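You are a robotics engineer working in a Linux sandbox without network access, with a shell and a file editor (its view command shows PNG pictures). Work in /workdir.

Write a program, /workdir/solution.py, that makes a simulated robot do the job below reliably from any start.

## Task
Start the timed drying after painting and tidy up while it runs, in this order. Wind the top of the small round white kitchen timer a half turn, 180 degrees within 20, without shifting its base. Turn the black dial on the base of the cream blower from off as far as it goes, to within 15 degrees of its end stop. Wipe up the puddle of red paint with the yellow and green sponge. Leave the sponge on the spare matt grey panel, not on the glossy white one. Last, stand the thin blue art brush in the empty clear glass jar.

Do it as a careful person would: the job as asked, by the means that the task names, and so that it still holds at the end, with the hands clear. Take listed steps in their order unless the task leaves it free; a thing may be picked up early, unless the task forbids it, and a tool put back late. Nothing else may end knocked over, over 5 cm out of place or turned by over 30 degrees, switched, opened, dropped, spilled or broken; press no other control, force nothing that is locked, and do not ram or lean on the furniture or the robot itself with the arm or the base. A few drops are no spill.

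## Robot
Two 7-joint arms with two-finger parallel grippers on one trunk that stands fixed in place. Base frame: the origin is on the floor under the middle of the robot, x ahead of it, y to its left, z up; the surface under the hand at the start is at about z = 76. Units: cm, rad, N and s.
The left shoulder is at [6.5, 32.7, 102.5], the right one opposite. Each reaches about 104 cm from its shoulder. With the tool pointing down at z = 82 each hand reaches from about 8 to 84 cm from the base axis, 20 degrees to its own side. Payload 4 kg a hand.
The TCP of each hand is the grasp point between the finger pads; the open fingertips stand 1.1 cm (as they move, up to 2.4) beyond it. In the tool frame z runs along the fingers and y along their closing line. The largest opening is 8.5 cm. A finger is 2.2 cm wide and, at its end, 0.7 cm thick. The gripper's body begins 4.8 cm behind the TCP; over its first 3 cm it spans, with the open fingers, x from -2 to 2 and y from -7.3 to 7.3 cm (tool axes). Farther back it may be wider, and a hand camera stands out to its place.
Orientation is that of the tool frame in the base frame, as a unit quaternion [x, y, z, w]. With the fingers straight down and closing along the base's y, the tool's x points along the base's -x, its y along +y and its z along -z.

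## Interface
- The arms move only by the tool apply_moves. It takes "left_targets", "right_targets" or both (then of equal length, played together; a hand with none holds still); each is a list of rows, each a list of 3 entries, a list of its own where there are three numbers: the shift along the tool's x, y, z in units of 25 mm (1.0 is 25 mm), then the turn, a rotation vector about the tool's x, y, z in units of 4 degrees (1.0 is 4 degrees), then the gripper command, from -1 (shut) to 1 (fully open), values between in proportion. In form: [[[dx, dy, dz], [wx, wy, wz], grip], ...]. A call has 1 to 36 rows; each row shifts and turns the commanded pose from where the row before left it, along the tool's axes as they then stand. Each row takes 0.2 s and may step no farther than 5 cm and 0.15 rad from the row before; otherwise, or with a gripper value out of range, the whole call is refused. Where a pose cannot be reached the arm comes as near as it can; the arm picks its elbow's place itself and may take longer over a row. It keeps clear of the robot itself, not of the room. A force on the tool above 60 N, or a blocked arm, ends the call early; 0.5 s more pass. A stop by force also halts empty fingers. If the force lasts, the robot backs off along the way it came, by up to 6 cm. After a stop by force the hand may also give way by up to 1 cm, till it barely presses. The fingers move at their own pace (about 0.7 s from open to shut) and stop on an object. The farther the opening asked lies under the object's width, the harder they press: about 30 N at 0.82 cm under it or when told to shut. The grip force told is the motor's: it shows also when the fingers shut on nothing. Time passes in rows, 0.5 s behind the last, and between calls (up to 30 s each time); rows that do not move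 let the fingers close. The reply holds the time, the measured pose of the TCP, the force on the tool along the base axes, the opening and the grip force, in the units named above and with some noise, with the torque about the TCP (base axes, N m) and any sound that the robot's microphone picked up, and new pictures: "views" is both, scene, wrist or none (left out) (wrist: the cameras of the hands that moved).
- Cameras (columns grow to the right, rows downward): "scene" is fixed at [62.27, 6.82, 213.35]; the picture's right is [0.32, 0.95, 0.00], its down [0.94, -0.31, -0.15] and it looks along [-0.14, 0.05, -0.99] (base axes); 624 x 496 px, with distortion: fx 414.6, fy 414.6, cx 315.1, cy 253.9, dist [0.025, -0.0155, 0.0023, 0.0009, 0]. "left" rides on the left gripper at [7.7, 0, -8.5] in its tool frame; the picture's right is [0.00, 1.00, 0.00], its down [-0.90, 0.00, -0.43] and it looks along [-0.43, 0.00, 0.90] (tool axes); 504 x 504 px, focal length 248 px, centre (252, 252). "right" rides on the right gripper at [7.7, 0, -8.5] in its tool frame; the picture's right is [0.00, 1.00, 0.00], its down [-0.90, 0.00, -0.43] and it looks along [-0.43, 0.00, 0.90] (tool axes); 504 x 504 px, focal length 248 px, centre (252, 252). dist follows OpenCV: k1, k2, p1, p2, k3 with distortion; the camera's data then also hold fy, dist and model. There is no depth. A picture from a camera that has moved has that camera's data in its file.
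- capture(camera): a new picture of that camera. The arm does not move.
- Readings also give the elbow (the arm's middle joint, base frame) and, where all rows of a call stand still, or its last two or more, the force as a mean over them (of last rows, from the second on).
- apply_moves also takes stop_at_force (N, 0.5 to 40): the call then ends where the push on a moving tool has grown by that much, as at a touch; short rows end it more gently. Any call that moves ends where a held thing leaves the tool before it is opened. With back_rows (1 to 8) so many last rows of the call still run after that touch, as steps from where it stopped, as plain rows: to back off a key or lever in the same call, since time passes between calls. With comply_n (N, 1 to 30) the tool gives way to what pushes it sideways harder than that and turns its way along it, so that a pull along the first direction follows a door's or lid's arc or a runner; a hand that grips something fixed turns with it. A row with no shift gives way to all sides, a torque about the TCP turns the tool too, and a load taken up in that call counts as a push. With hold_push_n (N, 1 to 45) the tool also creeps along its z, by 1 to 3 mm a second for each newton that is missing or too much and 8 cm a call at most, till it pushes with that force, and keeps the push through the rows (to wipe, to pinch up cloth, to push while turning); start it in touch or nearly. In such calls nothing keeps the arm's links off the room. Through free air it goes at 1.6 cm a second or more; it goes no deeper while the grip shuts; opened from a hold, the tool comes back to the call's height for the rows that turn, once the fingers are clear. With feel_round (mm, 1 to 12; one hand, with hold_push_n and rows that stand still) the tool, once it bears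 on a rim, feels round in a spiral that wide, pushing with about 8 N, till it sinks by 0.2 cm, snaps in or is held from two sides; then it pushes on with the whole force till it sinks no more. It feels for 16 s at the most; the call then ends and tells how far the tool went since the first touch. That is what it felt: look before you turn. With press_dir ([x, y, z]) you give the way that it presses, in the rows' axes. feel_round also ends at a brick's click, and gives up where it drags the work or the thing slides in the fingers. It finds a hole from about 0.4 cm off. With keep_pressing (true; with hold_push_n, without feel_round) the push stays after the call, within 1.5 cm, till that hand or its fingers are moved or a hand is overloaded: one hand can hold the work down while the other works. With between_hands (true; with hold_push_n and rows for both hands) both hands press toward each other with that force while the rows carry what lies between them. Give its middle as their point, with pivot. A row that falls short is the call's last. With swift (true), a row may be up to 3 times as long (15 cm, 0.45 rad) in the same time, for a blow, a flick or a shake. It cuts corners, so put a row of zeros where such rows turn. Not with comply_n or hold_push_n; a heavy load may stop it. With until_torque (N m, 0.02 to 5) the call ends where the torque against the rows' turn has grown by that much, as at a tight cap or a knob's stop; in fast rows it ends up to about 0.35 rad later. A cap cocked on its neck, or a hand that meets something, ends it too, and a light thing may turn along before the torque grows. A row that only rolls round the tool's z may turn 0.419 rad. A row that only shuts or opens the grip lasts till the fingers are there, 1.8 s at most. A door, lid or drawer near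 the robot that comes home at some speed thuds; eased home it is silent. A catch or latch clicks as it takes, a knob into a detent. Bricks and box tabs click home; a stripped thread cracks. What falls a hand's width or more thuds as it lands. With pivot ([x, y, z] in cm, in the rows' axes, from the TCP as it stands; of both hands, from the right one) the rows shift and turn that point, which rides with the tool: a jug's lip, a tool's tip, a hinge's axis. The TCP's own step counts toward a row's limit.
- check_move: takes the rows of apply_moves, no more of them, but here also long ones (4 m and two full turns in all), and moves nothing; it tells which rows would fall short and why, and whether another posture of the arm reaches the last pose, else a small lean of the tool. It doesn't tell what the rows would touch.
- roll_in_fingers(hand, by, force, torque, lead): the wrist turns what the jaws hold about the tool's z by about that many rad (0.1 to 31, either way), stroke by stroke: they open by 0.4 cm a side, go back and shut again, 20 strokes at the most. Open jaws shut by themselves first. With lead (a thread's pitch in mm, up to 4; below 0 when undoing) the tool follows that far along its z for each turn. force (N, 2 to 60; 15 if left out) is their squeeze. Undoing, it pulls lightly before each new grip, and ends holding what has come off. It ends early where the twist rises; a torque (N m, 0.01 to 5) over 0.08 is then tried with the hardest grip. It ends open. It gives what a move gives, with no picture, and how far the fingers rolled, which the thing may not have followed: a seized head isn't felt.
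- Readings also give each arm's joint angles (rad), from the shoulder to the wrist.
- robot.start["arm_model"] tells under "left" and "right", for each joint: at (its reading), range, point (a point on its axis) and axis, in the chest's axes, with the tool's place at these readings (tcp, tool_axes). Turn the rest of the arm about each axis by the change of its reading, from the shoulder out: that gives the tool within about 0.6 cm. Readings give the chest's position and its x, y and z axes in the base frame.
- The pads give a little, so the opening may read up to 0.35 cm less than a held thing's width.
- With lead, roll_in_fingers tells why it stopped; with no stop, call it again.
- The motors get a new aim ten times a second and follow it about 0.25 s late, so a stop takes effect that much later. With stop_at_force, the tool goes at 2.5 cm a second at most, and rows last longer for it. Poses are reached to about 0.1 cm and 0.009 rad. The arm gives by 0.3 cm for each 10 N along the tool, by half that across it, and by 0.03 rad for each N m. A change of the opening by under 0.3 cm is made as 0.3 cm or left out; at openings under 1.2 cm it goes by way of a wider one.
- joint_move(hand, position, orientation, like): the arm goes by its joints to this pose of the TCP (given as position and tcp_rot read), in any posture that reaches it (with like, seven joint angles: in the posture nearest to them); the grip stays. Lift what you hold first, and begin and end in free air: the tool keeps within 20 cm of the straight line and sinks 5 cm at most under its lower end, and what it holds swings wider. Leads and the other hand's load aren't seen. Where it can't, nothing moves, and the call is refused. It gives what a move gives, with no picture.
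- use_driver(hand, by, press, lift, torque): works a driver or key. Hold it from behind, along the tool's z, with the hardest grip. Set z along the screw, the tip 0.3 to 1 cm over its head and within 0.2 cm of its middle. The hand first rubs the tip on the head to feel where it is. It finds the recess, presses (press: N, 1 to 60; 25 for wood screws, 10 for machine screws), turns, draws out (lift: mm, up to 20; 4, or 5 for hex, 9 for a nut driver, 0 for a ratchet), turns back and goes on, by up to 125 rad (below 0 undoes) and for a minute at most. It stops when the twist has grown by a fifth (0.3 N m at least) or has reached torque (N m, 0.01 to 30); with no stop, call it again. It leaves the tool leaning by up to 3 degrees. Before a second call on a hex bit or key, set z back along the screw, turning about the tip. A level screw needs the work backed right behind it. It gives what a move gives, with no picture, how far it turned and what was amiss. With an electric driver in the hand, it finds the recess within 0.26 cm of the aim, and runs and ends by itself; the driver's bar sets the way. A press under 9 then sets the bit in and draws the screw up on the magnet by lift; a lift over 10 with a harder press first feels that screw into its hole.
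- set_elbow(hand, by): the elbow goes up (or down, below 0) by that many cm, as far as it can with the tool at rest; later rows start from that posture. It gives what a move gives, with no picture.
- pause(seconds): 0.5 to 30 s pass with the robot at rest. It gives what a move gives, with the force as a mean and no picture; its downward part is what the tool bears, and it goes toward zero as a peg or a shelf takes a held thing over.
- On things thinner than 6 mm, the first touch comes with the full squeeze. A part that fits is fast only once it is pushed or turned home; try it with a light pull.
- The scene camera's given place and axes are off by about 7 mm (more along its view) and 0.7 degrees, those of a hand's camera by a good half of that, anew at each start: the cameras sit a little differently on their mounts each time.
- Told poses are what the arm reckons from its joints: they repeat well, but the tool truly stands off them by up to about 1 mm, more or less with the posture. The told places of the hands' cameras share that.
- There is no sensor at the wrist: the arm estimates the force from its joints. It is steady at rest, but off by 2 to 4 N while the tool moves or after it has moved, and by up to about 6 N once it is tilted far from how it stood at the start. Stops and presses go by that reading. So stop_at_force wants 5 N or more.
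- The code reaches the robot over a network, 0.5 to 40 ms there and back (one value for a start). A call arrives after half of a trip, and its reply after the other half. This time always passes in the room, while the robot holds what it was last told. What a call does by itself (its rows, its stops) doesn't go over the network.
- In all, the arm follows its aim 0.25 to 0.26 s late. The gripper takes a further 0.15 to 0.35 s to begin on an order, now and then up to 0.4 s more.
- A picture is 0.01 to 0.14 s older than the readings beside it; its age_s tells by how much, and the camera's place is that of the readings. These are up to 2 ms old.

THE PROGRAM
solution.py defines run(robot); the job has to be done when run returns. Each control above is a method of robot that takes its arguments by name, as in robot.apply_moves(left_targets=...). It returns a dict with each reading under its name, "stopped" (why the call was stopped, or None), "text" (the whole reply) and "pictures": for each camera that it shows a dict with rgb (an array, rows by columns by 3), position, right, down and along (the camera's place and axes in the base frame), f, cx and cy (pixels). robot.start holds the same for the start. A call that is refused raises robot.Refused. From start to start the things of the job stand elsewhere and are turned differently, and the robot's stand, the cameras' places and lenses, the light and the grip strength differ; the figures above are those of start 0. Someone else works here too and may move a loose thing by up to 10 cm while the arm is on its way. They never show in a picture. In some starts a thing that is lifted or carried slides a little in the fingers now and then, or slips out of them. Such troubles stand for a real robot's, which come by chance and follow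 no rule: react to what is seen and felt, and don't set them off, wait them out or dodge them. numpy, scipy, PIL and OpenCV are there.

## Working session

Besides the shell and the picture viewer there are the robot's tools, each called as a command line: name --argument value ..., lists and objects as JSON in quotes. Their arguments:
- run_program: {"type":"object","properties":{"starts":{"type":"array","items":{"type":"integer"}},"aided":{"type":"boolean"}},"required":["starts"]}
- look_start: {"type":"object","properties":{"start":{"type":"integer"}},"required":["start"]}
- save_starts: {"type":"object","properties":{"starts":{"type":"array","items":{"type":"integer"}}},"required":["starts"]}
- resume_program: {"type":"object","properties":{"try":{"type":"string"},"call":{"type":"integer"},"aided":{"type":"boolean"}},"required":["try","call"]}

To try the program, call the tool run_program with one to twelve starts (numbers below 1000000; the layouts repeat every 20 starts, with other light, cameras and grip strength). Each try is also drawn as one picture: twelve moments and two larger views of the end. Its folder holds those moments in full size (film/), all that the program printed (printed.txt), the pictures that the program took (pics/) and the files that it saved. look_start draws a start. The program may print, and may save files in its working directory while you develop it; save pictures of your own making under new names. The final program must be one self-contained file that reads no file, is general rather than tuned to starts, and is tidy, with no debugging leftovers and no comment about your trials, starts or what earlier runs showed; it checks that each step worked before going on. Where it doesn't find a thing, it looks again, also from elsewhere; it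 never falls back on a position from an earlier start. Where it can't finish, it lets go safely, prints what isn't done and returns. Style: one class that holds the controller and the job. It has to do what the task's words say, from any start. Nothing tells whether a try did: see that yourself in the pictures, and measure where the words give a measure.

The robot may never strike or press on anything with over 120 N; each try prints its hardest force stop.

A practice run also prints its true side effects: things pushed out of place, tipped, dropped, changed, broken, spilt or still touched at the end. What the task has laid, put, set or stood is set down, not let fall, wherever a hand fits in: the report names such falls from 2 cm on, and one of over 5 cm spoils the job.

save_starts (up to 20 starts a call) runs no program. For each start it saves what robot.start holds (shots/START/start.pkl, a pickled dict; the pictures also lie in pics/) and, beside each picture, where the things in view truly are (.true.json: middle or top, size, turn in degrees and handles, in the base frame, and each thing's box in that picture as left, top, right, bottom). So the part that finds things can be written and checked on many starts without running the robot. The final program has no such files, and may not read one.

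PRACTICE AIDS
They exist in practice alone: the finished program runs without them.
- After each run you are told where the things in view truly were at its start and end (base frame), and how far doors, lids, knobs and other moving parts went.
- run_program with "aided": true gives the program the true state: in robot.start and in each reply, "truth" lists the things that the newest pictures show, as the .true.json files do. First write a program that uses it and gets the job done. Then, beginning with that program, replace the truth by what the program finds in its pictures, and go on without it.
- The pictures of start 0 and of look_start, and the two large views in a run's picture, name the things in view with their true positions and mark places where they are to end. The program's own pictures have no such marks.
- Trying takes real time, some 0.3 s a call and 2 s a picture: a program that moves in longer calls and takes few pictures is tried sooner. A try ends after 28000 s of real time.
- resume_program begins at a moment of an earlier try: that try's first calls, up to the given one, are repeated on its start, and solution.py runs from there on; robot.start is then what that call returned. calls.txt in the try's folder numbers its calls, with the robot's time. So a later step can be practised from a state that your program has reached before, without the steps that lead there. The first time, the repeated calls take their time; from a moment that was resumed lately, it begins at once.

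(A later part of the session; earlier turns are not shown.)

```bash
cd /workdir; cat src/a_head.py src/b_move.py
```

```text
"""Wind the timer, turn the blower up, wipe the paint, put the sponge away, stand the brush in the jar.

Lengths are in cm and angles in degrees.  A tool pose is (position, heading, tilt): the hand
camera lies on the heading's side of the tool, and the fingers lean that way by the tilt.
"""
import cv2
import numpy as np
from scipy.spatial.transform import Rotation

HANDS = ("left", "right")
UP = np.array([0.0, 0.0, 1.0])
TABLE = 76.0
DECK_FRONT, DECK_TOP = 17.0, 90.0   # the robot's own deck, which the arms stand on
FULL_OPENING = 8.5
PAD_REACH = 2.4                     # shut fingertips beyond the TCP

TIMER_RADIUS, TIMER_HEIGHT = 3.1, 6.2
DIAL_RADIUS, DIAL_HEIGHT = 1.38, 6.0
DIAL_RANGE = 100.0                  # the pointer lies along the blower's front-to-back line halfway
HEAD_FACE = (2.1, 4.4, 11.7)        # of the blower's head: behind the dial, left of it, over the table
HEAD_RADIUS, HEAD_PITCH = 6.5, 11.5
SPONGE_SIZE, SPONGE_HEIGHT = (9.0, 6.0), 3.2
PANEL_SIZE, PANEL_HEIGHT = (18.0, 14.0), 0.8
JAR_RADIUS, JAR_HEIGHT = 3.75, 9.5
BRUSH_LENGTH, HANDLE_LENGTH, FERRULE_END = 22.5, 16.5, 19.5

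TRAVEL_HEIGHT = 19.0                # of the TCP over the table
STAND_OFF = 13.0                    # of the TCP from a grasp, for the first look
CARRY_GAP = 3.5                     # under the carried sponge
WINDING = 195.0                     # the base creeps a little, and the timer runs down during the job
DIAL_STROKE, DIAL_OPENING = 36.0, 4.4
BRUSH_GRIP = 14.0                   # from the handle's end
BRUSH_LEAN = 22.0
FOOT_OVER_JAR = (0.0, JAR_HEIGHT + 4.0)     # the brush's foot: out from the jar's axis, and over the table
FOOT_IN_MOUTH = (0.0, JAR_HEIGHT - 2.0)
FOOT_IN_JAR = (-1.8, 0.6)

# The score that a thing needs when it is sought all over the table.
SURE = {"timer": 0.72, "dial": 0.68, "puddle": 25.0, "sponge": 0.75, "panel": 0.72, "jar": 0.6, "brush": 0.7}


class Job:
    def __init__(self, robot):
        self.robot = robot
        self.state = dict(robot.start)
        self.arms = {hand: self.read_arm(hand) for hand in HANDS}
        self.grip = {hand: self.grip_command(self.opening(hand)) for hand in HANDS}
        self.at = {}            # each hand's last pose
        self.leaning = {}       # the commanded pose of a hand that presses on something
        self.taken_from = {}    # the pose at which a hand picked up what it holds
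        self.known = {}         # where each thing was last seen
        self.blower_head = None
        self.wound = self.dialled = 0.0
        self.table_tint = {}
        self.mounts = {hand: self.read_mount(hand) for hand in HANDS}
        self.mount_error = {hand: np.zeros(3) for hand in HANDS}

    # ------------------------------------------------------------------ geometry

    @staticmethod
    def direction(heading):
        return np.array([np.cos(np.radians(heading)), np.sin(np.radians(heading)), 0.0])

    @staticmethod
    def wrap(angle, period=360):
        return (angle + period / 2) % period - period / 2

    @staticmethod
    def level(point, height):
        """The point moved to this height over the table."""
        return np.array([point[0], point[1], TABLE + height])

    @staticmethod
    def apart(a, b):
        return float(np.hypot(a[0] - b[0], a[1] - b[1]))

    @staticmethod
    def tool_axes(heading, tilt):
        return Rotation.from_euler("ZY", [heading, -tilt], degrees=True).as_matrix() * [1, -1, -1]

    @staticmethod
    def other(hand):
        return HANDS[hand == "left"]

    def bearing(self, hand, point):
        """The heading from the shoulder to a point."""
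        way = point - self.arms[hand]["points"][1]
        return np.degrees(np.arctan2(way[1], way[0]))

    def read_arm(self, hand):
        model = self.state["arm_model"][hand]
        chest, origin = np.array(self.state["chest axes"], float), np.array(self.state["chest position"], float)
        axes = np.array(model["axis"]) @ chest
        return {"zero": np.array(model["at"]), "range": np.array(model["range"]).T,
                "points": np.array(model["point"]) @ chest + origin,
                "axes": axes / np.linalg.norm(axes, axis=1, keepdims=True),
                "tcp": np.array(model["tcp"]) @ chest + origin,
                "tool": Rotation.from_matrix((np.array(model["tool_axes"]) @ chest).T).as_matrix()}

    def read_mount(self, hand):
        """The tool's axes and place in its camera's axes, as told."""
        picture, (position, axes) = self.state["pictures"][hand], self.pose(hand)
        camera = np.array([picture["right"], picture["down"], picture["along"]])
        return camera @ axes, camera @ (position - picture["position"])

    def forward(self, hand, joints):
        """The tool's place and axes at these joint angles, and each joint's place and axis."""
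        arm = self.arms[hand]
        turns = Rotation.from_rotvec(arm["axes"] * (joints - arm["zero"])[:, None]).as_matrix()
        turn, shift, points, axes = np.eye(3), np.zeros(3), [], []
        for point, axis, own_turn in zip(arm["points"], arm["axes"], turns):
            points.append(turn @ point + shift)
            axes.append(turn @ axis)
            turn = turn @ own_turn
            shift = points[-1] - turn @ point
        return turn @ arm["tcp"] + shift, turn @ arm["tool"], np.array(points), np.array(axes)

    def posture(self, hand, position, heading, tilt):
        """Elbow-up joint angles for a pose, and their room to the limits in rad (below 0: out of reach)."""
        axes, (low, high) = self.tool_axes(heading, tilt), self.arms[hand]["range"]
        bearing = self.bearing(hand, position - 31 * axes[:, 2])
        side = 1 if hand == "left" else -1
        roll = self.wrap(heading - bearing) * np.cos(np.radians(tilt)) ** 2
        joints = np.array([-side * np.radians(bearing), 0.6, 0, 1.2, 0, 1.0, -side * np.radians(roll)])
        for step in range(50):
            tcp, tool, points, joint_axes = self.forward(hand, joints)
            error = np.r_[(position - tcp) / 30, Rotation.from_matrix(axes @ tool.T).as_rotvec()]
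            if step > 20 and abs(error).max() < 1e-3:
                return joints, float(np.minimum(joints - low, high - joints).min())
            jacobian = np.vstack([np.cross(joint_axes, tcp - points).T / 30, joint_axes.T])
            inverse = jacobian.T @ np.linalg.inv(jacobian @ jacobian.T + 1e-3 * np.eye(6))
            relax = -joints * [0, 0, 0.3, 0, 0.15, 0, 0.03] * (step < 20)
            change = inverse @ (error - jacobian @ relax) + relax
            joints = np.clip(joints + change / max(1, abs(change).max() / 0.3), low, high)
        return joints, -float(abs(error).max())

    def hand_balls(self, position, heading, tilt, opening):
        """The hand from the pads back to the wrist as balls: their middles and radii."""
        balls = [(0, 0, -8, 3.9), (0, 0, -14, 4.6), (0, 0, -22, 4.8), (0, 0, -31, 5.5),
                 (7.8, 0, -8.6, 2.7), (5.5, 0, -16.3, 3.2), (-4, 0, -10.3, 2.5)]
        for side in (1, -1):
            balls += [(0, side * (opening / 2 + 0.3), 1.1, 1.2), (0, side * (opening / 2 + 0.6), -0.8, 1.3),
                      (0, side * (opening / 2 + 1.4), -3.2, 1.6), (0, side * (opening / 4 + 3.6), -6.3, 2.0)]
        balls = np.array(balls)
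        return balls[:, :3] @ self.tool_axes(heading, tilt).T + position, balls[:, 3]

    def gap(self, middles, radii, but=None):
        """How far some balls stay from the jar, the timer, the blower's head and the robot's own deck."""
        gaps = [(middles[:, 0] - DECK_FRONT, middles[:, 2] - DECK_TOP)]
        for name, radius, height in (("jar", JAR_RADIUS, JAR_HEIGHT), ("timer", TIMER_RADIUS, TIMER_HEIGHT)):
            if name in self.known and name != but:
                beside = np.linalg.norm((middles - self.known[name]["place"])[:, :2], axis=1) - radius
                gaps.append((beside, middles[:, 2] - TABLE - height))
        if self.blower_head:
            face, axis = self.blower_head
            depth = (middles - face) @ axis
            gaps.append((np.linalg.norm(middles - face - depth[:, None] * axis, axis=1) - HEAD_RADIUS, -depth))
        return min((np.hypot(beside.clip(0), above.clip(0)) - radii).min() for beside, above in gaps)

    def clearance(self, position, heading, tilt, opening, but=None):
        return self.gap(*self.hand_balls(position, heading, tilt, opening), but)

    def ease(self, hand, position, heading, tilt, opening, but=None):
        """How well a pose suits the arm: 1 with room to spare all round, 0 or less if it won't do."""
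        return min(self.posture(hand, position, heading, tilt)[1] / 0.3,
                   self.clearance(position, heading, tilt, opening, but) / 1.5, 1)

    # ------------------------------------------------------------------ moving

    def pose(self, hand):
        return (np.array(self.state[hand + "_position"], float),
                Rotation.from_quat(self.state[hand + "_tcp_rot"]).as_matrix())

    def opening(self, hand):
        return self.state[hand + "_gripper_width"]

    def force(self, hand):
        return np.array(self.state[hand + "_ft_force"], float)

    @staticmethod
    def grip_command(opening):
        return float(np.clip(2 * opening / FULL_OPENING - 1, -1, 1))

    def play(self, hand, rows, **options):
        """Send rows of (shift, turn) in the tool's axes; False if the call ended early."""
        rows = [[(shift / 2.5).tolist(), (np.degrees(turn) / 4).tolist(), self.grip[hand]] for shift, turn in rows]
        for first in range(0, len(rows), 36):
            self.state.update(self.robot.apply_moves(**{hand + "_targets": rows[first:first + 36]}, **options))
            if self.state["stopped"]:
                return False
        return True

    def fingers(self, hand, opening):
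        self.grip[hand] = self.grip_command(opening)
        self.play(hand, [(np.zeros(3), np.zeros(3))])

    def move(self, hand, *poses, step=4.5, turn=8.0, pressing=False, rest=1, **options):
        """Go through poses in straight lines; a bare position keeps the heading and tilt.

        While it presses, the arm gives, so the next move goes on from the commanded pose.
        """
        position, axes = self.leaning.pop(hand, None) or self.pose(hand)
        last, rows = np.r_[position, self.at[hand][1:]], []
        for pose in poses:
            goal = np.r_[pose[0], pose[1:]] if isinstance(pose, tuple) else np.r_[pose, last[3:]]
            count = max(np.linalg.norm((goal - last)[:3]) / step, np.linalg.norm((goal - last)[3:]) / turn)
            for point in np.linspace(last, goal, int(count) + 2)[1:]:
                twist = Rotation.from_matrix(axes.T @ self.tool_axes(*point[3:])).as_rotvec()
                parts = int(np.linalg.norm(twist) / 0.148) + 1
                for _ in range(parts):
                    rows.append((axes.T @ (point[:3] - position) / parts, twist / parts))
                    axes = axes @ Rotation.from_rotvec(twist / parts).as_matrix()
                position = point[:3]
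            last = goal
        whole = self.play(hand, rows + [(np.zeros(3), np.zeros(3))] * rest, **options)
        if whole and pressing:
            self.leaning[hand] = position, axes
        reached, tool = self.pose(hand)
        heading = last[3] + self.wrap(np.degrees(np.arctan2(tool[0, 1], -tool[1, 1])) - last[3])
        tilt = np.degrees(np.arctan2(tool[2, 0], -tool[2, 2]))
        there = pressing or (np.linalg.norm(reached - position) < 0.6
                             and np.hypot(heading - last[3], tilt - last[4]) < 4)
        self.at[hand] = (last[:3], *last[3:]) if whole and there else (reached, heading, tilt)
        return whole and there

    def swing(self, hand, position, heading, tilt):
        """Go by the joints into the elbow-up posture for a pose."""
        joints, _ = self.posture(hand, position, heading, tilt)
        orientation = Rotation.from_matrix(self.tool_axes(heading, tilt)).as_quat()
        self.state.update(self.robot.joint_move(hand=hand, position=position.tolist(),
                                                orientation=orientation.tolist(), like=joints.tolist()))
        self.leaning.pop(hand, None)
        self.at[hand] = position, heading, tilt
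        self.check(np.linalg.norm(self.pose(hand)[0] - position) < 1.5, f"the {hand} arm did not get there")

    def unwound(self, hand, position, heading):
        """The same heading, counted the way round that the wrist can turn."""
        bearing = self.bearing(hand, position)
        return bearing + self.wrap(heading - bearing)

    def travel(self, hand, position, heading, tilt, height=TRAVEL_HEIGHT):
        """Go to a pose in free air, over the top of what stands on the table."""
        start, old_heading, old_tilt = self.at[hand]
        goal = position, self.unwound(hand, position, heading), tilt
        poses = [goal]
        if self.apart(start, position) > 6 or abs(goal[1] - old_heading) > 30:
            poses = [self.level(start, max(height, start[2] - TABLE)),
                     (self.level(position, max(height, position[2] - TABLE)), *goal[1:]), goal]
        if not self.move(hand, *poses):
            self.check(not self.state["stopped"], f"the {hand} arm was stopped: {self.state['stopped']}")
            self.swing(hand, self.level(position, max(height + 4, position[2] - TABLE)), *goal[1:])
            self.check(self.move(hand, goal), f"the {hand} arm can't reach its goal")

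    def home(self, hand):
        return np.array([42.0, 36.0 if hand == "left" else -36.0, TABLE + 36]), 0.0, 0.0

    def go_home(self, hand):
        self.travel(hand, *self.home(hand))
        if self.opening(hand) < FULL_OPENING - 0.3:
            self.fingers(hand, FULL_OPENING)

    def feel_down(self, hand, position):
        """Go slowly to a place; True if something was touched on the way."""
        return not self.move(hand, position, step=0.5, stop_at_force=6)

    def lift(self, hand, by):
        return self.move(hand, self.pose(hand)[0] + by * UP, step=2.5)

    @staticmethod
    def check(condition, trouble):
        if not condition:
            raise RuntimeError(trouble)
```

```bash
cd /workdir; cat src/c_see.py
```

```text
    # ------------------------------------------------------------------ pictures

    def make_view(self, hand, picture):
        """A picture with its camera's place, its colours divided by the table's."""
        view = {"hand": hand, "position": np.array(picture["position"], float),
                "axes": np.array([picture["right"], picture["down"], picture["along"]], float),
                "focus": picture["f"], "centre": np.array([picture["cx"], picture["cy"]]) - 0.5,
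                "rgb": cv2.GaussianBlur(picture["rgb"].astype(np.float32) + 3, (0, 0), 0.6)}
        view["rgb"] /= self.table_colour(view)
        return view

    def table_colour(self, view):
        """The commonest bright colour on the table's plane, kept near that camera's last one."""
        patch, _ = self.rectify(view, [58, 0, TABLE], (36, 60), 0.5)
        colours = cv2.blur(patch, (3, 3))[cv2.erode(patch[..., 1], np.ones((3, 3))) > 60]
        if len(colours) < 50:
            return np.percentile(view["rgb"], 70, axis=(0, 1)).astype(np.float32)
        tints = np.log(colours[:, [0, 2]] / colours[:, [1]])
        tint = self.table_tint.get(view["hand"])
        if tint is None:
            counts, edges, _ = np.histogram2d(*tints.T, bins=50, range=[[-0.5, 0.5]] * 2)
            peak = np.unravel_index(cv2.blur(counts, (3, 3)).argmax(), counts.shape)
            tint = edges[list(peak)] + 0.01
        alike = np.linalg.norm(tints - tint, axis=1) < 0.06
        if alike.sum() < 50:
            return np.median(colours[:, 1]) * np.exp([tint[0], 0, tint[1]]).astype(np.float32)
        self.table_tint.setdefault(view["hand"], np.median(tints[alike], axis=0))
        return np.median(colours[alike], axis=0)

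    def project(self, view, points):
        local = (points - view["position"]) @ view["axes"].T - self.mount_error[view["hand"]]
        pixels = local[..., :2] / np.maximum(local[..., 2:], 1e-3) * view["focus"] + view["centre"]
        return np.clip(pixels, -1e4, 1e4).astype(np.float32)

    def rectify(self, view, middle, half, cell, axes=((1, 0, 0), (0, 1, 0))):
        """The view resampled on a plane (level unless axes are given), and each cell's place."""
        a, b = (np.arange(-round(h / cell), round(h / cell) + 1) * cell for h in np.broadcast_to(half, 2))
        points = np.array(middle) + a[:, None, None] * axes[0] + b[None, :, None] * axes[1]
        return cv2.remap(view["rgb"], self.project(view, points), None, cv2.INTER_LINEAR), points

    def calibrate(self, hand, views):
        """Find how the camera sits on its mount from the outline of the open fingertips.

        Returns how clearly both fingers stood out.
        """
        light = np.log(np.max([view["rgb"][..., 1] for view in views], axis=0).clip(0.1, 0.9))
        gap = self.opening(hand) / 2
        corners = np.array([[-1.1, gap, -1.6], [-1.1, gap, 1.0], [1.05, gap, 1.0],
                            [1.05, gap + 0.7, 1.0], [1.05, gap + 0.7, 0.5]])
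        edges = np.stack([corners[:-1], corners[1:]], axis=1)
        turn, shift = self.mounts[hand]
        edges = np.concatenate([edges, edges[:, ::-1] * [1, -1, 1]]) @ turn.T + shift
        along = np.diff(edges[..., :2] / edges[..., 2:], axis=1)
        outward = along[..., ::-1] * [1, -1] / np.linalg.norm(along, axis=2, keepdims=True)
        outward = np.repeat(outward, 8, axis=1).reshape(-1, 2)
        points = (edges[:, :1] + np.linspace(0.15, 0.85, 8)[:, None] * np.diff(edges, axis=1)).reshape(-1, 3)
        error = np.zeros(3)
        for step, count, blur in ((0.12, 13, 2.0), (0.04, 5, 1.0), (0.01, 5, 0.8)):
            errors = error + step * np.mgrid[(slice(-count, count + 1),) * 3].reshape(3, -1).T
            moved = points - errors[:, None]
            pixels = moved[..., :2] / moved[..., 2:] * views[0]["focus"] + views[0]["centre"]
            soft = cv2.GaussianBlur(light, (0, 0), blur)
            outer, inner = (cv2.remap(soft, np.float32(pixels + reach * outward), None, cv2.INTER_LINEAR)
                            for reach in (blur, -blur))
            contrast = (outer - inner).reshape(len(errors), 2, -1).mean(axis=2).clip(0).prod(axis=1)
            error = errors[contrast.argmax()]
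        self.mount_error[hand] = error
        return np.sqrt(contrast.max())

    @staticmethod
    def ramp(values, zero, one):
        return np.clip((values - zero) / (one - zero), 0, 1)

    def colours(self, patch):
        """How much each cell looks like each material, from 0 to 1."""
        red, green, blue = np.moveaxis(patch + 0.02, -1, 0)
        warm, cool, ramp = np.log(red / green), np.log(blue / green), self.ramp
        pale = ramp(warm - cool, 0.05, 0.15) * ramp(warm - cool, 0.42, 0.32) * ramp(green, 0.42, 0.55)
        return {"light": green,
                "table": ramp(np.hypot(warm, cool), 0.12, 0.06) * ramp(green, 0.45, 0.6),
                "pale": pale,
                "grey": pale * ramp(green, 1.3, 1.15) * ramp(green, 0.6, 0.75),
                "dark": ramp(green, 0.56, 0.4),
                "green": ramp(warm, 0.0, -0.2) * ramp(cool, -0.12, -0.3),
                "red": ramp(warm, 0.3, 0.6) * ramp(cool, -0.12, -0.04) * ramp(red, 0.35, 0.5),
                "blue": ramp(cool, 0.05, 0.22) * ramp(warm, -0.45, -0.3) * ramp(cool + warm, 0.01, 0.11),
                "brown": ramp(warm - cool, 0.25, 0.7)}

    def match(self, view, middle, half, evidence, outline, turns=(0,)):
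        """Fit a shape to the evidence on a level plane, coarsely and then finely.

        The outline is a radius or a rectangle's size.  Returns its place, heading and score.
        """
        size = np.max(outline) * (2 if np.isscalar(outline) else 1)
        for cell in (size / 24, size / 70):
            border = max(0.2 * size, 1.3)
            reach = 0.62 * size + border
            patch, points = self.rectify(view, middle, np.add(half, reach), cell)
            field, found = np.float32(evidence(self.colours(patch)) * (patch[..., 1] > 0)), []
            count = int(reach / cell)
            a, b = np.mgrid[-count:count + 1, -count:count + 1] * cell
            for turn in turns:
                if np.isscalar(outline):
                    beyond = np.hypot(a, b) - outline
                else:
                    x, y, _ = self.direction(turn)
                    beyond = np.maximum(abs(a * x + b * y) - outline[0] / 2, abs(b * x - a * y) - outline[1] / 2)
                inside = self.ramp(beyond, cell, -cell)
                around = self.ramp(beyond, border + cell, border - cell) - inside
                scores = cv2.filter2D(field, -1, (inside / inside.sum() - around / around.sum()) / 2)
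                scores = scores[count:-count, count:-count]
                found.append((scores.max(), turn, scores))
            score, heading, scores = max(found, key=lambda entry: entry[0])
            places = points[count:-count, count:-count]
            middle = places[np.unravel_index(scores.argmax(), scores.shape)]
            half = 2.5 * cell
            turns = heading + np.arange(-7.5, 8, 1.5) if len(turns) > 1 else turns
        weights = np.maximum(scores - score + 0.02, 0)
        return {"place": np.tensordot(weights, places, 2) / weights.sum(), "heading": heading, "score": score}

    def see_timer(self, view, near, half):
        return self.match(view, self.level(near, TIMER_HEIGHT - 0.8), half,
                          lambda seen: 2 * seen["pale"] - 1, TIMER_RADIUS - 0.1)

    def see_dial(self, view, near, half):
        """A dark disc on the pale base; its heading is that of the white pointer."""
        found = self.match(view, self.level(near, DIAL_HEIGHT - 0.7), half,
                           lambda seen: seen["dark"] - seen["pale"], DIAL_RADIUS + 0.05)
        headings = np.arange(0, 360, 2)
        spokes = np.linspace(0.45, 1.1, 8)[:, None] * np.array([self.direction(h) for h in headings])[:, None]
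        pixels = self.project(view, found["place"] + 0.7 * UP + spokes)
        light = cv2.remap(view["rgb"], pixels, None, cv2.INTER_LINEAR).mean(axis=(1, 2))
        found["heading"] = headings[sum(np.roll(light, k) for k in range(-3, 4)).argmax()]
        return found

    def see_sponge(self, view, near, half):
        return self.match(view, self.level(near, SPONGE_HEIGHT - 0.3), half,
                          lambda seen: 2 * seen["green"] - 1, SPONGE_SIZE, range(0, 180, 12))

    def see_panel(self, view, near, half):
        return self.match(view, self.level(near, PANEL_HEIGHT), half,
                          lambda seen: 2 * seen["grey"] - 1, PANEL_SIZE, range(0, 180, 12))

    def see_jar(self, view, near, half):
        """The glass shows by thin dark lines: its rim and, seen from aslant, its two sides."""
        cell, count, margin = 0.15, 34, 60
        patch, points = self.rectify(view, self.level(near, JAR_HEIGHT - 0.6), np.add(half, margin * cell), cell)
        light = np.log(patch[..., 1] + 0.05)
        lines = self.ramp(cv2.morphologyEx(light, cv2.MORPH_BLACKHAT, np.ones((9, 9))), 0.08, 0.35)
        off = abs(np.hypot(*np.mgrid[-count:count + 1, -count:count + 1]) * cell - JAR_RADIUS + 0.15)
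        ring, beside = self.ramp(off, 0.25, 0.05), (off > 0.55) & (off < 1.3)
        rims = cv2.filter2D(lines, -1, ring / ring.sum() - 1.5 * beside / beside.sum())[margin:-margin, margin:-margin]
        best = np.argsort(rims, axis=None)[-3000:]
        places, camera = points[margin:-margin, margin:-margin].reshape(-1, 3)[best], view["position"]
        across = np.cross(places - camera, UP)
        across /= np.linalg.norm(across, axis=1, keepdims=True) + 1e-6

        def side(out):
            edge = (places + out * across)[:, None] - np.linspace(0.5, 6, 12)[:, None] * UP - camera
            cells = (camera + edge * (places[0, 2] - camera[2]) / edge[..., 2:] - points[0, 0]) / cell
            return cv2.remap(lines, np.float32(cells[..., 1::-1]), None, cv2.INTER_LINEAR).mean(axis=1)

        sides = [side(sign * (JAR_RADIUS - 0.3)) - side(sign * (JAR_RADIUS + 0.9)) - side(sign * 1.5) for sign in (1, -1)]
        scores = rims.ravel()[best] + 0.5 * np.minimum(*sides).clip(0)
        return {"place": places[scores.argmax()], "score": scores.max()}

    def see_brush(self, view, near, half, axes=None, foot=None):
        """The brush's foot and the way to its tip.

        It lies on the table, or is held in the plane of two axes with its tip along the first
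        and its foot near the given one.
        """
        cell, lying = 0.12, axes is None
        if lying:
            near, axes = self.level(near, 0.5), np.eye(3)[:2]
        patch, points = self.rectify(view, near, np.add(half, BRUSH_LENGTH / 2), cell, axes)
        blue = self.colours(cv2.blur(patch, (2, 2), anchor=(0, 0)))["blue"]
        _, labels, stats, _ = cv2.connectedComponentsWithStats(np.uint8(blue > 0.4))
        found = []
        for label in np.flatnonzero(stats[1:, cv2.CC_STAT_AREA] * cell ** 2 > 1.5) + 1:
            cells = points[labels == label]
            middle = cells.mean(axis=0)
            variances, ways = np.linalg.eigh(np.cov(cells.T))
            if variances[2] > 1.5 ** 2 and variances[1] < 0.5 ** 2:
                found += [self.fit_brush(view, middle, way, np.cross(way, np.cross(*axes)), foot)
                          for way in (ways[:, 2], -ways[:, 2]) if lying or way @ axes[0] > 0.5]
        return max(found, key=lambda brush: brush["score"], default=None)

    def fit_brush(self, view, middle, way, across, foot):
        """Slide the brush's colours along a line: blue handle, bare ferrule, brown bristles."""
        cell = 0.1
        patch, points = self.rectify(view, middle, (24, 0.3), cell, (way, across))
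        seen = self.colours(patch)
        blue, brown = seen["blue"].max(axis=1), seen["brown"].max(axis=1)
        at = np.arange(-2, BRUSH_LENGTH + 1, cell)
        handle, bristles = (at > 0) & (at < HANDLE_LENGTH), (at > FERRULE_END) & (at < BRUSH_LENGTH)
        ferrule = (at > HANDLE_LENGTH) & (at < FERRULE_END)
        scores = np.correlate(blue, np.where(handle, 1, -1) / handle.sum())
        feet = points[:len(scores), 3] - at[0] * way
        if foot is None:
            scores += np.correlate(brown, (bristles * 0.5 - ferrule * 0.25) / bristles.sum())
        else:
            scores -= 0.015 * abs((feet - foot) @ way)
        foot = feet[scores.argmax()]
        return {"place": foot + way * BRUSH_LENGTH / 2, "foot": foot, "way": way, "score": scores.max(),
                "heading": np.degrees(np.arctan2(way[1], way[0]))}

    def see_puddle(self, view, near, half):
        """The largest patch of wet red paint on the table, as its outline; a glare may lie in it."""
        cell = 0.2
        patch, points = self.rectify(view, self.level(near, 0), half, cell)
        seen = self.colours(patch)
        red = cv2.morphologyEx(np.uint8(seen["red"] > 0.4), cv2.MORPH_CLOSE, np.ones((5, 5)))
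        found = []
        for contour in cv2.findContours(red, cv2.RETR_EXTERNAL, cv2.CHAIN_APPROX_SIMPLE)[0]:
            hull = cv2.convexHull(contour)
            area = cv2.contourArea(hull) * cell ** 2
            if area > 4:
                inside = cv2.fillConvexPoly(np.zeros_like(red), hull, 1)
                around = cv2.dilate(inside, np.ones((17, 17))) > cv2.dilate(inside, np.ones((7, 7)))
                if seen["table"][around].mean() > 0.55:
                    outline = points[hull[:, 0, 1], hull[:, 0, 0]]
                    found.append({"place": points[inside > 0].mean(axis=0), "outline": outline, "score": area})
        return max(found, key=lambda puddle: puddle["score"], default=None)
```

```bash
cd /workdir; cat src/d_job.py
```

```text
    # ------------------------------------------------------------------ finding

    def look(self, hand):
        return self.make_view(hand, self.robot.capture(camera=hand)["pictures"][hand])

    def spot(self, name, view, near=None, half=None):
        """Seek a thing in a view, round a place or all over the table, and remember where it is.

        Less evidence will do for a thing that is just where it is expected.
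        """
        middle, reach = (near, half) if half else ((70 if name == "dial" else 52, 0), (32, 80))
        found = getattr(self, "see_" + name)(view, middle, reach)
        if not found:
            return None
        doubt = 0 if not half else 0.45 if self.apart(found["place"], near) < 2 else 0.2
        if found["score"] < SURE[name] * (1 - doubt):
            return None
        self.known[name] = found
        return found

    def viewpoints(self, hand):
        """Poses to look from; the first five cover the table between them, the near edge included."""
        side = 1 if hand == "left" else -1
        return [(np.array([x, side * y, TABLE + z], float), side * heading, tilt)
                for x, y, z, heading, tilt in ((42, 36, 36, 0, 0), (64, 22, 30, -10, 50), (58, 12, 34, 0, 32),
                                               (40, 10, 30, 0, 0), (25, 22, 32, -90, 0), (25, 46, 32, -90, 0),
                                               (38, 54, 34, 0, 0), (38, 24, 26, -60, 10), (66, 4, 26, -15, 35))]

    def survey(self):
        """Bring both arms into a known posture, calibrate their cameras and look the table over."""
        for hand in HANDS:
            position, axes = self.pose(hand)
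            way = axes.T @ (self.home(hand)[0] - position)
            count = int(np.linalg.norm(way) / 4) + 1
            self.grip[hand] = 1.0
            self.play(hand, [(way / count, np.zeros(3))] * count)
        for hand in HANDS:
            self.swing(hand, *self.home(hand))
        views = []
        for hand in reversed(HANDS):
            own = []
            for pose in self.viewpoints(hand)[4::-1]:
                self.travel(hand, *pose)
                own.append(self.look(hand))
            spare = self.viewpoints(hand)[5:]
            while self.calibrate(hand, own) < 0.18 and spare:
                self.travel(hand, *spare.pop())
                own.append(self.look(hand))
                self.go_home(hand)
            views += own
        for name in SURE:
            found = [self.spot(name, view) for view in views]
            if any(found):
                self.known[name] = max(filter(None, found), key=lambda thing: thing["score"])
        for name in SURE:
            self.seek(name)

    def seek(self, name):
        """If a thing's place isn't known, the empty hands look for it from one viewpoint after another."""
        for poses in (slice(0, 1), slice(1, None)):
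            for hand in HANDS:
                if name not in self.known and hand not in self.taken_from:
                    for pose in self.viewpoints(hand)[poses]:
                        self.travel(hand, *pose)
                        if self.spot(name, self.look(hand)):
                            break
                    self.go_home(hand)

    def find(self, name):
        self.seek(name)
        self.check(name in self.known, f"the {name} can't be found")
        return self.known[name]

    def close_in(self, name, plan, tolerance):
        """Put open fingers round a thing, looking at every stage, since it may be moved meanwhile.

        The plan gives the hand, the grasp pose and the opening for a thing as seen.
        """
        hand = None
        for _ in range(5):
            thing = self.find(name)
            new_hand, (position, heading, tilt), opening = plan(thing)
            if hand and hand != new_hand:
                self.go_home(hand)
            hand, back = new_hand, -self.tool_axes(heading, tilt)[:, 2]
            self.travel(hand, position + STAND_OFF * back, heading, tilt)
            self.fingers(hand, opening)
            for distance, leeway, half in ((4.5, 2.5, 14), (0, 1.5, 4), (0, tolerance, 2)):
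                seen = self.spot(name, self.look(hand), thing["place"], half)
                if not seen or self.apart(seen["place"], thing["place"]) > leeway:
                    break
                _, (position, new_heading, _), _ = plan(seen, (hand, heading, tilt))
                if abs(new_heading - heading) > 12:
                    break
                thing, heading = seen, self.unwound(hand, position, new_heading)
                if distance or leeway == tolerance:
                    arrived = self.move(hand, (position + distance * back, heading, tilt), step=2.5)
                else:
                    arrived = (self.move(hand, (position + 4.5 * back, heading, tilt), rest=0)
                               and not self.feel_down(hand, position))
                if not arrived:
                    break
            else:
                return hand
            self.move(hand, position + STAND_OFF * back, step=2.5)
            if not seen:
                self.lift(hand, 14)
                if not self.spot(name, self.look(hand), thing["place"], 25):
                    del self.known[name]
        raise RuntimeError(f"the fingers can't get round the {name}")

    # ------------------------------------------------------------------ timer and dial

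    def plan_turn(self, name, position, hands, stroke, tilts, opening):
        """The hand, first heading and tilt that best sweep a stroke about the upright through a place."""
        options = []
        for hand in hands:
            for tilt in tilts:
                for swerve in (0, 10, -10, 20, -20):
                    middle = self.bearing(hand, position) + swerve
                    first = middle + stroke / 2
                    above = self.level(position - STAND_OFF * self.tool_axes(first, tilt)[:, 2], TRAVEL_HEIGHT)
                    ease = min(self.ease(hand, place, heading, tilt, opening, name) for place, heading in
                               ((above, first), (position, first), (position, middle), (position, first - stroke)))
                    options.append((ease, hand, first, tilt))
                    if ease == 1:
                        return options[-1][1:]
        ease, *stance = max(options)
        self.check(ease > 0, f"the {name} is out of reach")
        return stance

    def plan_timer(self, timer, stance=None):
        position = self.level(timer["place"], TIMER_HEIGHT)
        hands = HANDS if position[1] > 0 else HANDS[::-1]
        hand, heading, tilt = stance or self.plan_turn("timer", position, hands, WINDING / 3,
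                                                       (0, 12, 22, 30, 38), FULL_OPENING)
        return hand, (position, heading, tilt), FULL_OPENING

    def wind_timer(self):
        """Wind clockwise in strokes, bearing down so that the table holds the loose base."""
        hand = self.close_in("timer", self.plan_timer, 0.6)
        position, heading, tilt = self.at[hand]
        pressed = position - 0.2 * self.direction(self.bearing(hand, position))
        while self.wound < WINDING - 6:
            stroke = min(WINDING / 3 + 1, WINDING - self.wound)
            self.check(self.move(hand, (position, heading, tilt)), "the hand met something at the timer")
            idle = self.force(hand)[2]
            self.fingers(hand, 0)
            self.check(abs(self.opening(hand) - 2 * TIMER_RADIUS) < 0.5, "the timer isn't in the fingers")
            for depth in (1.3, 1.6, 1.9):
                self.move(hand, pressed - depth * UP, step=0.5, pressing=True)
                if self.force(hand)[2] - idle > 11:
                    break
            self.check(self.force(hand)[2] - idle > 6, "the timer's base isn't held down")
            whole = self.move(hand, (pressed - depth * UP, heading - stroke, tilt), pressing=True)
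            self.wound += heading - self.at[hand][1]
            self.move(hand, position, step=0.7, pressing=True, rest=0)
            self.fingers(hand, FULL_OPENING)
            self.check(whole, "the hand met something while winding")
        self.move(hand, position + 4 * UP, position - STAND_OFF * self.pose(hand)[1][:, 2])
        seen = self.spot("timer", self.look(hand), position, 5)
        self.check(seen and self.apart(seen["place"], position) < 1.5, "the timer's base did not stay put")

    def plan_dial(self, dial, stance=None):
        """From the front and low, for the blower's head hangs close over the dial."""
        position = self.level(dial["place"], DIAL_HEIGHT + 0.4)
        if not stance:
            back = dial["heading"] + self.dialled - DIAL_RANGE / 2
            behind, left, height = HEAD_FACE
            face = self.level(position + behind * self.direction(back) + left * self.direction(back + 90), height)
            self.blower_head = face, self.tool_axes(back, HEAD_PITCH)[:, 0]
            stance = self.plan_turn("dial", position, HANDS, DIAL_STROKE, range(48, 70, 4), DIAL_OPENING)
        return stance[0], (position, *stance[1:]), DIAL_OPENING

    def turn_dial(self):
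        """Turn clockwise in strokes until the pointer goes no farther."""
        timer_hand = max(HANDS, key=lambda each: self.at[each][0][0])
        if timer_hand != self.plan_dial(self.find("dial"))[0]:
            self.go_home(timer_hand)
        hand = self.close_in("dial", self.plan_dial, 0.6)
        position, heading, tilt = self.at[hand]
        try:
            for _ in range(6):
                pointer = self.known["dial"]["heading"]
                stroke = np.clip(DIAL_RANGE + 6 - self.dialled, 12, DIAL_STROKE)
                self.fingers(hand, 0)
                self.check(abs(self.opening(hand) - 2 * DIAL_RADIUS) < 0.6, "the dial isn't in the fingers")
                self.move(hand, (position, heading - stroke, tilt), turn=5, pressing=True)
                self.fingers(hand, DIAL_OPENING)
                self.move(hand, (position, heading, tilt))
                seen = self.spot("dial", self.look(hand), position, 1.5)
                self.check(seen, "the dial went out of sight")
                gain = self.wrap(pointer - seen["heading"])
                self.dialled += gain
                if self.dialled > DIAL_RANGE * (0.75 if gain < stroke / 2 else 1.14):
                    break
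            else:
                raise RuntimeError("the dial did not come to its stop")
        finally:
            self.fingers(hand, DIAL_OPENING)
            self.move(hand, position - STAND_OFF * self.pose(hand)[1][:, 2], step=3)
        self.go_home(hand)

    # ------------------------------------------------------------------ sponge

    def plan_sponge(self, sponge, stance=None):
        """From above, across its width."""
        position = self.level(sponge["place"], SPONGE_HEIGHT + self.ground(sponge["place"]))
        if stance:
            hand, heading, tilt = stance
            return hand, (position, heading + self.wrap(sponge["heading"] - heading, 180), tilt), FULL_OPENING
        hand = "left" if self.find("panel")["place"][1] > 0 else "right"
        headings = self.wrap(sponge["heading"] + np.array([0, 180]))
        heading = max(headings, key=lambda h: self.ease(hand, position, h, 0, FULL_OPENING) - abs(h) / 1000)
        return hand, (position, heading, 0), FULL_OPENING

    def on_panel(self, point, margin):
        panel = self.find("panel")
        way = [self.direction(panel["heading"] + turn) @ (point - panel["place"]) for turn in (0, 90)]
        return bool(np.all(np.abs(way) < np.array(PANEL_SIZE) / 2 - margin))

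    def ground(self, point):
        return PANEL_HEIGHT * self.on_panel(point, 0)

    def take_sponge(self):
        """The hand that holds the sponge, after picking it up if need be."""
        if not self.taken_from:
            hand = self.close_in("sponge", self.plan_sponge, 0.8)
            self.taken_from[hand] = self.at[hand]
            self.fingers(hand, SPONGE_SIZE[1] - 2.2)
            self.lift(hand, CARRY_GAP)
            self.check_sponge(hand)
        return next(iter(self.taken_from))

    def check_sponge(self, hand):
        """The sponge's green top has to show between the pads.  Returns the view."""
        view = self.look(hand)
        position, axes = self.pose(hand)
        patch, _ = self.rectify(view, position + 2 * axes[:, 0], (1.5, 1.0), 0.2, axes.T[:2])
        self.check(self.colours(patch)["green"].mean() > 0.5 and self.state[hand + "_grasp_force"] > 1.5,
                   "the sponge isn't in the fingers")
        return view

    def sponge_room(self, position, heading):
        """How far the hand and the sponge in it stay from whatever stands tall."""
        return min(self.clearance(position, heading, 0, SPONGE_SIZE[1]),
                   self.gap(position - 1.6 * UP + np.outer([-2.3, 2.3], self.direction(heading)), 3.7))

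    def carry_sponge(self, hand, place, heading):
        """Take the sponge over a place: just above the table, unless the way there is too tight."""
        start, old_heading, _ = self.at[hand]
        goal = self.level(place, SPONGE_HEIGHT + CARRY_GAP)
        heading = self.unwound(hand, goal, heading)
        way = np.linspace(np.r_[start[:2], goal[2], old_heading], np.r_[goal, heading], 15)
        rooms = [self.sponge_room(point[:3], point[3]) for point in way]
        if min(rooms) < min(rooms[0] - 0.2, rooms[-1] - 0.2, 1.2):
            high = SPONGE_HEIGHT + JAR_HEIGHT + 2
            self.move(hand, self.level(start, high), (self.level(goal, high), heading, 0), rest=0)
        self.travel(hand, goal, heading, 0, height=SPONGE_HEIGHT + CARRY_GAP)
        return self.check_sponge(hand)

    def plan_peering(self, hand, place):
        """A place short of the given one, and the heading, from which the camera sees it past the sponge."""
        start, old_heading, _ = self.at[hand]
        options = []
        for heading in range(-120, 121, 10):
            short = self.level(place - 7.5 * self.direction(heading), SPONGE_HEIGHT + CARRY_GAP)
            ease = min(self.posture(hand, short, heading, 0)[1] / 0.1, self.sponge_room(short, heading) / 2, 1)
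            options.append((self.apart(short, start) / 20 + abs(heading - old_heading) / 400 - ease * 3, short, heading))
        return min(options, key=lambda option: option[0])[1:]

    def obstacles(self, view, puddle):
        """The places round the puddle where something other than the sponge lies on the table."""
        patch, points = self.rectify(view, puddle["place"], 13, 0.25)
        seen = self.colours(patch)
        paint = cv2.fillConvexPoly(np.zeros(patch.shape[:2], np.uint8),
                                   np.int32((puddle["outline"] - points[0, 0])[:, 1::-1] / 0.25), 1)
        sponge = cv2.dilate(np.uint8(seen["green"] > 0.8), np.ones((17, 17)))
        taken = (seen["table"] < 0.3) & (cv2.dilate(paint, np.ones((7, 7))) == 0) & (sponge == 0)
        return points[cv2.erode(np.uint8(taken), np.ones((2, 2))) > 0]
< truncated lines 281-293 >
...self.level((middle + swing * signs) @ axes, SPONGE_HEIGHT)
                           for signs in ((-1, -1), (-1, 1), (1, 1), (1, -1))]
                room = min(self.sponge_room(corner, heading) for corner in corners)
                cost = swept.sum() / 8 + 6 * max(0, 1.5 - room) - overrun + swing[0] + abs(heading) / 90
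                options.append((cost, heading, corners))
        return min(options, key=lambda option: option[0])[1:]

    def wipe_puddle(self):
        puddle = self.find("puddle")
        hand = self.plan_sponge(self.find("sponge"))[0]
        self.travel(hand, self.level(puddle["place"], 24) - [3, 0, 0], 0, 8)
        view = self.look(hand)
        puddle = self.spot("puddle", view, puddle["place"], 12) or puddle
        if "jar" in self.known:
            self.spot("jar", view, self.known["jar"]["place"], 12)
        obstacles, paint = self.obstacles(view, puddle), puddle["outline"]
        hand = self.take_sponge()
        for _ in range(4):
            heading, (a, b, c, d) = self.plan_wipe(hand, paint, obstacles)
            self.carry_sponge(hand, a, heading)
            idle = self.force(hand)[2]
            self.move(hand, a + 0.5 * UP, step=1.5, rest=0)
            for depth in (0.35, 0.55, 0.75):
                self.move(hand, a - depth * UP, step=0.4, pressing=True, rest=2)
                if self.force(hand)[2] - idle > 5:
                    break
            path = [corner - depth * UP for corner in (b, c, d, a, b, d, c, a)]
            self.check(self.move(hand, *path, step=1.8, pressing=True), "the wipe was cut short")
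            self.lift(hand, CARRY_GAP + depth)
            view = self.carry_sponge(hand, *self.plan_peering(hand, puddle["place"]))
            paint = self.paint_left(view, puddle)
            if len(paint) == 0:
                return
        raise RuntimeError("some paint is still on the table")

    def paint_left(self, view, puddle):
        """The places where red still shows on the table, in and round the puddle's outline."""
        patch, points = self.rectify(view, puddle["place"], 10, 0.2)
        near = cv2.fillConvexPoly(np.zeros(patch.shape[:2], np.uint8),
                                  np.int32((puddle["outline"] - points[0, 0])[:, 1::-1] / 0.2), 1)
        red = np.uint8(self.colours(patch)["red"] > 0.1) & cv2.dilate(near, np.ones((15, 15)))
        return points[cv2.erode(red, np.ones((2, 2))) > 0]

    def put_sponge_away(self):
        hand = self.take_sponge()
        for _ in range(4):
            panel = self.find("panel")
            view = self.carry_sponge(hand, *self.plan_peering(hand, panel["place"]))
            seen = self.spot("panel", view, panel["place"], 12)
            if not seen:
                self.lift(hand, 14)
                seen = self.spot("panel", self.check_sponge(hand), panel["place"], 20)
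            if not seen:
                del self.known["panel"]
            elif self.apart(seen["place"], panel["place"]) < 2:
                break
        else:
            raise RuntimeError("the panel can't be made out")
        heading, outward = self.at[hand][1], self.direction(self.bearing(hand, seen["place"]))
        places = [self.level(seen["place"] + shift * outward, SPONGE_HEIGHT + PANEL_HEIGHT - 0.2) for shift in range(3)]
        place = max(places, key=lambda each: min(self.posture(hand, each, heading, 0)[1], 0.08))
        self.carry_sponge(hand, place, heading)
        self.feel_down(hand, place)
        self.fingers(hand, FULL_OPENING)
        del self.taken_from[hand], self.known["sponge"]
        self.lift(hand, 16)
        view = self.look(hand)
        self.spot("panel", view, seen["place"], 14)
        self.spot("sponge", view, place, 14)
        self.check(self.on_panel(self.find("sponge")["place"], 3.5), "the sponge isn't on the panel")
        self.go_home(hand)

    # ------------------------------------------------------------------ brush

    def plan_brush(self, brush, stance=None):
        """By the thick of the handle, the camera over the bristles, leaning only to clear the jar."""
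        def grasp(tilt):
            reach = PAD_REACH - 0.05
            place = brush["foot"] + (BRUSH_GRIP - reach * np.sin(np.radians(tilt))) * brush["way"]
            return self.level(place, 0.1 + reach * np.cos(np.radians(tilt)) + abs(np.sin(np.radians(tilt))))

        if stance:
            hand, heading, tilt = stance
            return hand, (grasp(tilt), heading + self.wrap(brush["heading"] - heading), tilt), 3.5
        hands = HANDS if brush["place"][1] > -5 else HANDS[::-1]
        options = [(self.ease(hand, grasp(tilt), brush["heading"], tilt, 3.5) - abs(tilt) / 60 - rank / 2, hand, tilt)
                   for rank, hand in enumerate(hands) for tilt in (0, 8, 16, 24, -12)]
        _, hand, tilt = max(options)
        return hand, (grasp(tilt), brush["heading"], tilt), 3.5

    def brush_pose(self, held, jar, heading, out, height):
        """The tool pose that sets the held brush's foot this far out from the jar's axis and this high."""
        foot, way = held
        tilt = min(90 - BRUSH_LEAN + np.degrees(np.arctan2(way[2], way[0])), 88)
        place = self.level(jar["place"] + out * self.direction(heading), height)
        return place - self.tool_axes(heading, tilt) @ foot, heading, tilt

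    def plan_standing(self, hand, held, jar):
        """The side from which the hand comes to the jar."""
        def ease(heading):
            poses = [self.brush_pose(held, jar, heading, *foot) for foot in (FOOT_OVER_JAR, FOOT_IN_JAR)]
            poses.append((poses[1][0] - 10 * self.tool_axes(*poses[1][1:])[:, 2], *poses[1][1:]))
            room = min(self.posture(hand, *pose)[1] for pose in poses)
            gap = min(self.clearance(*pose, 4.0, "jar") for pose in poses)
            return min(room, 0.6, gap / 5) - abs(self.wrap(heading - self.bearing(hand, jar["place"]))) / 1000

        heading = max(range(-180, 180, 15), key=ease)
        self.check(ease(heading) > -0.15, "the jar is out of reach")
        return self.unwound(hand, jar["place"], heading)

    def plan_watching(self, hand, jar, heading):
        """Poses from which this hand sees the jar and the other hand's brush from the side, best first."""
        joints = np.array(self.state[self.other(hand) + "_joint angles"])
        tcp, _, points, _ = self.forward(self.other(hand), joints)
        corners = [points[1], points[3], points[5], tcp, tcp - 14 * UP]
        arm = np.concatenate([np.linspace(a, b, 8) for a, b in zip(corners, corners[1:])])
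        options = []
        for side in range(-180, 180, 15):
            pose = self.level(jar["place"] + 19 * self.direction(side), 30), side, -28
            across = abs(np.sin(np.radians(side - heading)))
            if across > 0.55:
                way = np.linspace(self.at[hand][0], pose[0], 6)
                middles = np.concatenate([self.hand_balls(*pose, FULL_OPENING)[0], way, way + 25 * UP])
                gap = np.linalg.norm(middles[:, None] - arm, axis=2).min()
                fit = min(self.ease(hand, *pose, FULL_OPENING), (gap - 12) / 6)
                if fit > 0:
                    options.append((fit + across / 2, pose))
        return [pose for _, pose in sorted(options, key=lambda option: -option[0])]

    def watch(self, hand, held):
        """The jar, and the brush's foot and way in the tool's axes, as the other hand sees them."""
        view = self.look(self.other(hand))
        position, axes = self.pose(hand)
        brush, held = self.see_brush(view, position, 9, axes.T[::2], position + axes @ held[0]), None
        if (brush and brush["score"] > 0.5 * SURE["brush"]
                and np.linalg.norm(np.cross(brush["foot"] - position, brush["way"])) < PAD_REACH + 0.8):
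            held = axes.T @ (brush["foot"] - position), axes.T @ brush["way"]
        return self.spot("jar", view, self.known["jar"]["place"], 13), held

    def check_brush(self, hand):
        self.check(0.3 < self.opening(hand) < 1.4, "the brush isn't in the fingers")

    def carry_brush(self, hand, position, heading, tilt):
        """Go high over the table; a wide turn is made with the hand upright, which keeps the wrist off the trunk."""
        height = FOOT_OVER_JAR[1] + BRUSH_GRIP
        start, old_heading, _ = self.at[hand]
        if abs(self.unwound(hand, position, heading) - old_heading) > 45:
            self.travel(hand, self.level(start, max(height, start[2] - TABLE)), old_heading, 0)
            self.travel(hand, self.level(position, height), heading, 0)
        self.travel(hand, position, heading, tilt, height)

    def take_brush(self):
        hand = self.close_in("brush", self.plan_brush, 0.7)
        self.taken_from[hand] = self.at[hand]
        position, axes = self.pose(hand)
        brush = self.known.pop("brush")
        self.fingers(hand, 0)
        self.check_brush(hand)
        self.lift(hand, 4)
        self.check_brush(hand)
        return hand, (axes.T @ (brush["foot"] - position) * [1, 0, 1], axes.T @ brush["way"] * [1, 0, 1])

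    def aim_brush(self, hand, held):
        """Hold the brush's foot over the jar's mouth, watched by the other hand.  Returns how it lies in the hand."""
        watcher, heading, posts = self.other(hand), None, []
        for _ in range(7):
            jar = self.find("jar")
            if heading is None:
                heading = self.plan_standing(hand, held, jar)
            pose = self.brush_pose(held, jar, heading, *FOOT_OVER_JAR)
            self.carry_brush(hand, *pose)
            self.check_brush(hand)
            if not posts:
                posts = self.plan_watching(watcher, jar, heading)
                self.check(posts, "there is no place to watch the jar from")
            self.travel(watcher, *posts[0])
            seen, now_held = self.watch(hand, held)
            if not seen or not now_held:
                self.check_brush(hand)
                posts.pop(0)
                self.go_home(watcher)
                continue
            held = now_held
            if self.apart(seen["place"], jar["place"]) > 4:
                self.go_home(watcher)
                heading, posts = None, []
            elif np.linalg.norm(self.brush_pose(held, seen, heading, *FOOT_OVER_JAR)[0] - pose[0]) < 2.5:
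                return heading, held
        raise RuntimeError("the brush can't be lined up with the jar")

    def lower_brush(self, hand, held, heading):
        """Lower the brush's foot to the jar's bottom; False if it misses the mouth or the jar is gone."""
        def foot():
            position, axes = self.pose(hand)
            return position + axes @ held[0]

        jar = self.known["jar"]
        self.move(hand, *(self.brush_pose(held, jar, heading, *at) for at in (FOOT_OVER_JAR, FOOT_IN_MOUTH)),
                  step=2, stop_at_force=8)
        self.check_brush(hand)
        seen, held = self.watch(hand, held)
        if not (seen and held and self.apart(foot(), seen["place"]) < JAR_RADIUS - 1):
            return False
        bottom = self.brush_pose(held, seen, heading, *FOOT_IN_JAR)
        self.check(self.clearance(*bottom, 1.0) > 0, "the brush is held too short to reach the jar's bottom")
        self.move(hand, (bottom[0] + 2 * UP, *bottom[1:]), step=2, rest=0, stop_at_force=8)
        self.feel_down(hand, bottom[0])
        self.check_brush(hand)
        still_there = self.see_jar(self.look(self.other(hand)), seen["place"], 0.6)["score"] > 0.35 * seen["score"]
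        return still_there and foot()[2] < TABLE + 3.5

    def stand_brush(self):
        self.find("jar")
        hand, held = self.take_brush()
        for _ in range(3):
            heading, held = self.aim_brush(hand, held)
            if self.lower_brush(hand, held, heading):
                break
            self.lift(hand, self.brush_pose(held, self.known["jar"], heading, *FOOT_OVER_JAR)[0][2] - self.pose(hand)[0][2])
        else:
            raise RuntimeError("the brush doesn't go into the jar")
        self.fingers(hand, 4.0)
        del self.taken_from[hand]
        position, axes = self.pose(hand)
        self.move(hand, position - 10 * axes[:, 2], step=2)
        self.check(any([self.blue_in_mouth(self.look(each)) for each in HANDS]), "the brush doesn't stand in the jar")

    def blue_in_mouth(self, view):
        """Whether the brush's handle crosses the jar's mouth in this view."""
        patch, points = self.rectify(view, self.known["jar"]["place"], JAR_RADIUS + 0.5, 0.1)
        inside = np.linalg.norm(points - self.known["jar"]["place"], axis=2) < JAR_RADIUS + 0.5
        return self.colours(patch)["blue"][inside].sum() * 0.1 ** 2 > 0.5

    # ------------------------------------------------------------------ the whole job

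    def let_go(self):
        """Set down what a hand still holds where it was picked up, and clear both hands."""
        for hand in list(self.at):
            if hand not in self.taken_from:
                if self.opening(hand) < FULL_OPENING - 0.3:
                    self.fingers(hand, min(FULL_OPENING, self.opening(hand) + 2.5))
                self.lift(hand, max(0, TABLE + TRAVEL_HEIGHT - self.pose(hand)[0][2]))
                self.go_home(hand)
        for hand, (position, heading, tilt) in list(self.taken_from.items()):
            if self.opening(hand) > 0.3 and self.state[hand + "_grasp_force"] > 1.5:
                self.lift(hand, max(0, TABLE + JAR_HEIGHT + BRUSH_GRIP + 4 - self.pose(hand)[0][2]))
                self.carry_brush(hand, position + 4 * UP, heading, tilt)
                self.feel_down(hand, position)
                self.fingers(hand, min(FULL_OPENING, 2 * self.opening(hand) + 2))
            del self.taken_from[hand]
            self.lift(hand, 12)
            self.go_home(hand)

    def attempt(self, step, tries):
        for _ in range(tries):
            try:
                step()
                return True
            except (RuntimeError, self.robot.Refused) as trouble:
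                print(f"{step.__name__}: {trouble}")
            try:
                self.let_go()
            except (RuntimeError, self.robot.Refused) as trouble:
                print(f"letting go: {trouble}")
                return False
        return False

    def run(self):
        steps = [("look the table over", self.survey, 2),
                 ("wind the timer", self.wind_timer, 3),
                 ("turn the blower's dial", self.turn_dial, 3),
                 ("wipe up the paint", self.wipe_puddle, 4),
                 ("leave the sponge on the grey panel", self.put_sponge_away, 4),
                 ("stand the brush in the jar", self.stand_brush, 4)]
        for number, (_, step, tries) in enumerate(steps):
            if not self.attempt(step, tries):
                print("Not done: " + "; ".join(text for text, _, _ in steps[number:]))
                return
        print("All done.")


def run(robot):
    Job(robot).run()
```

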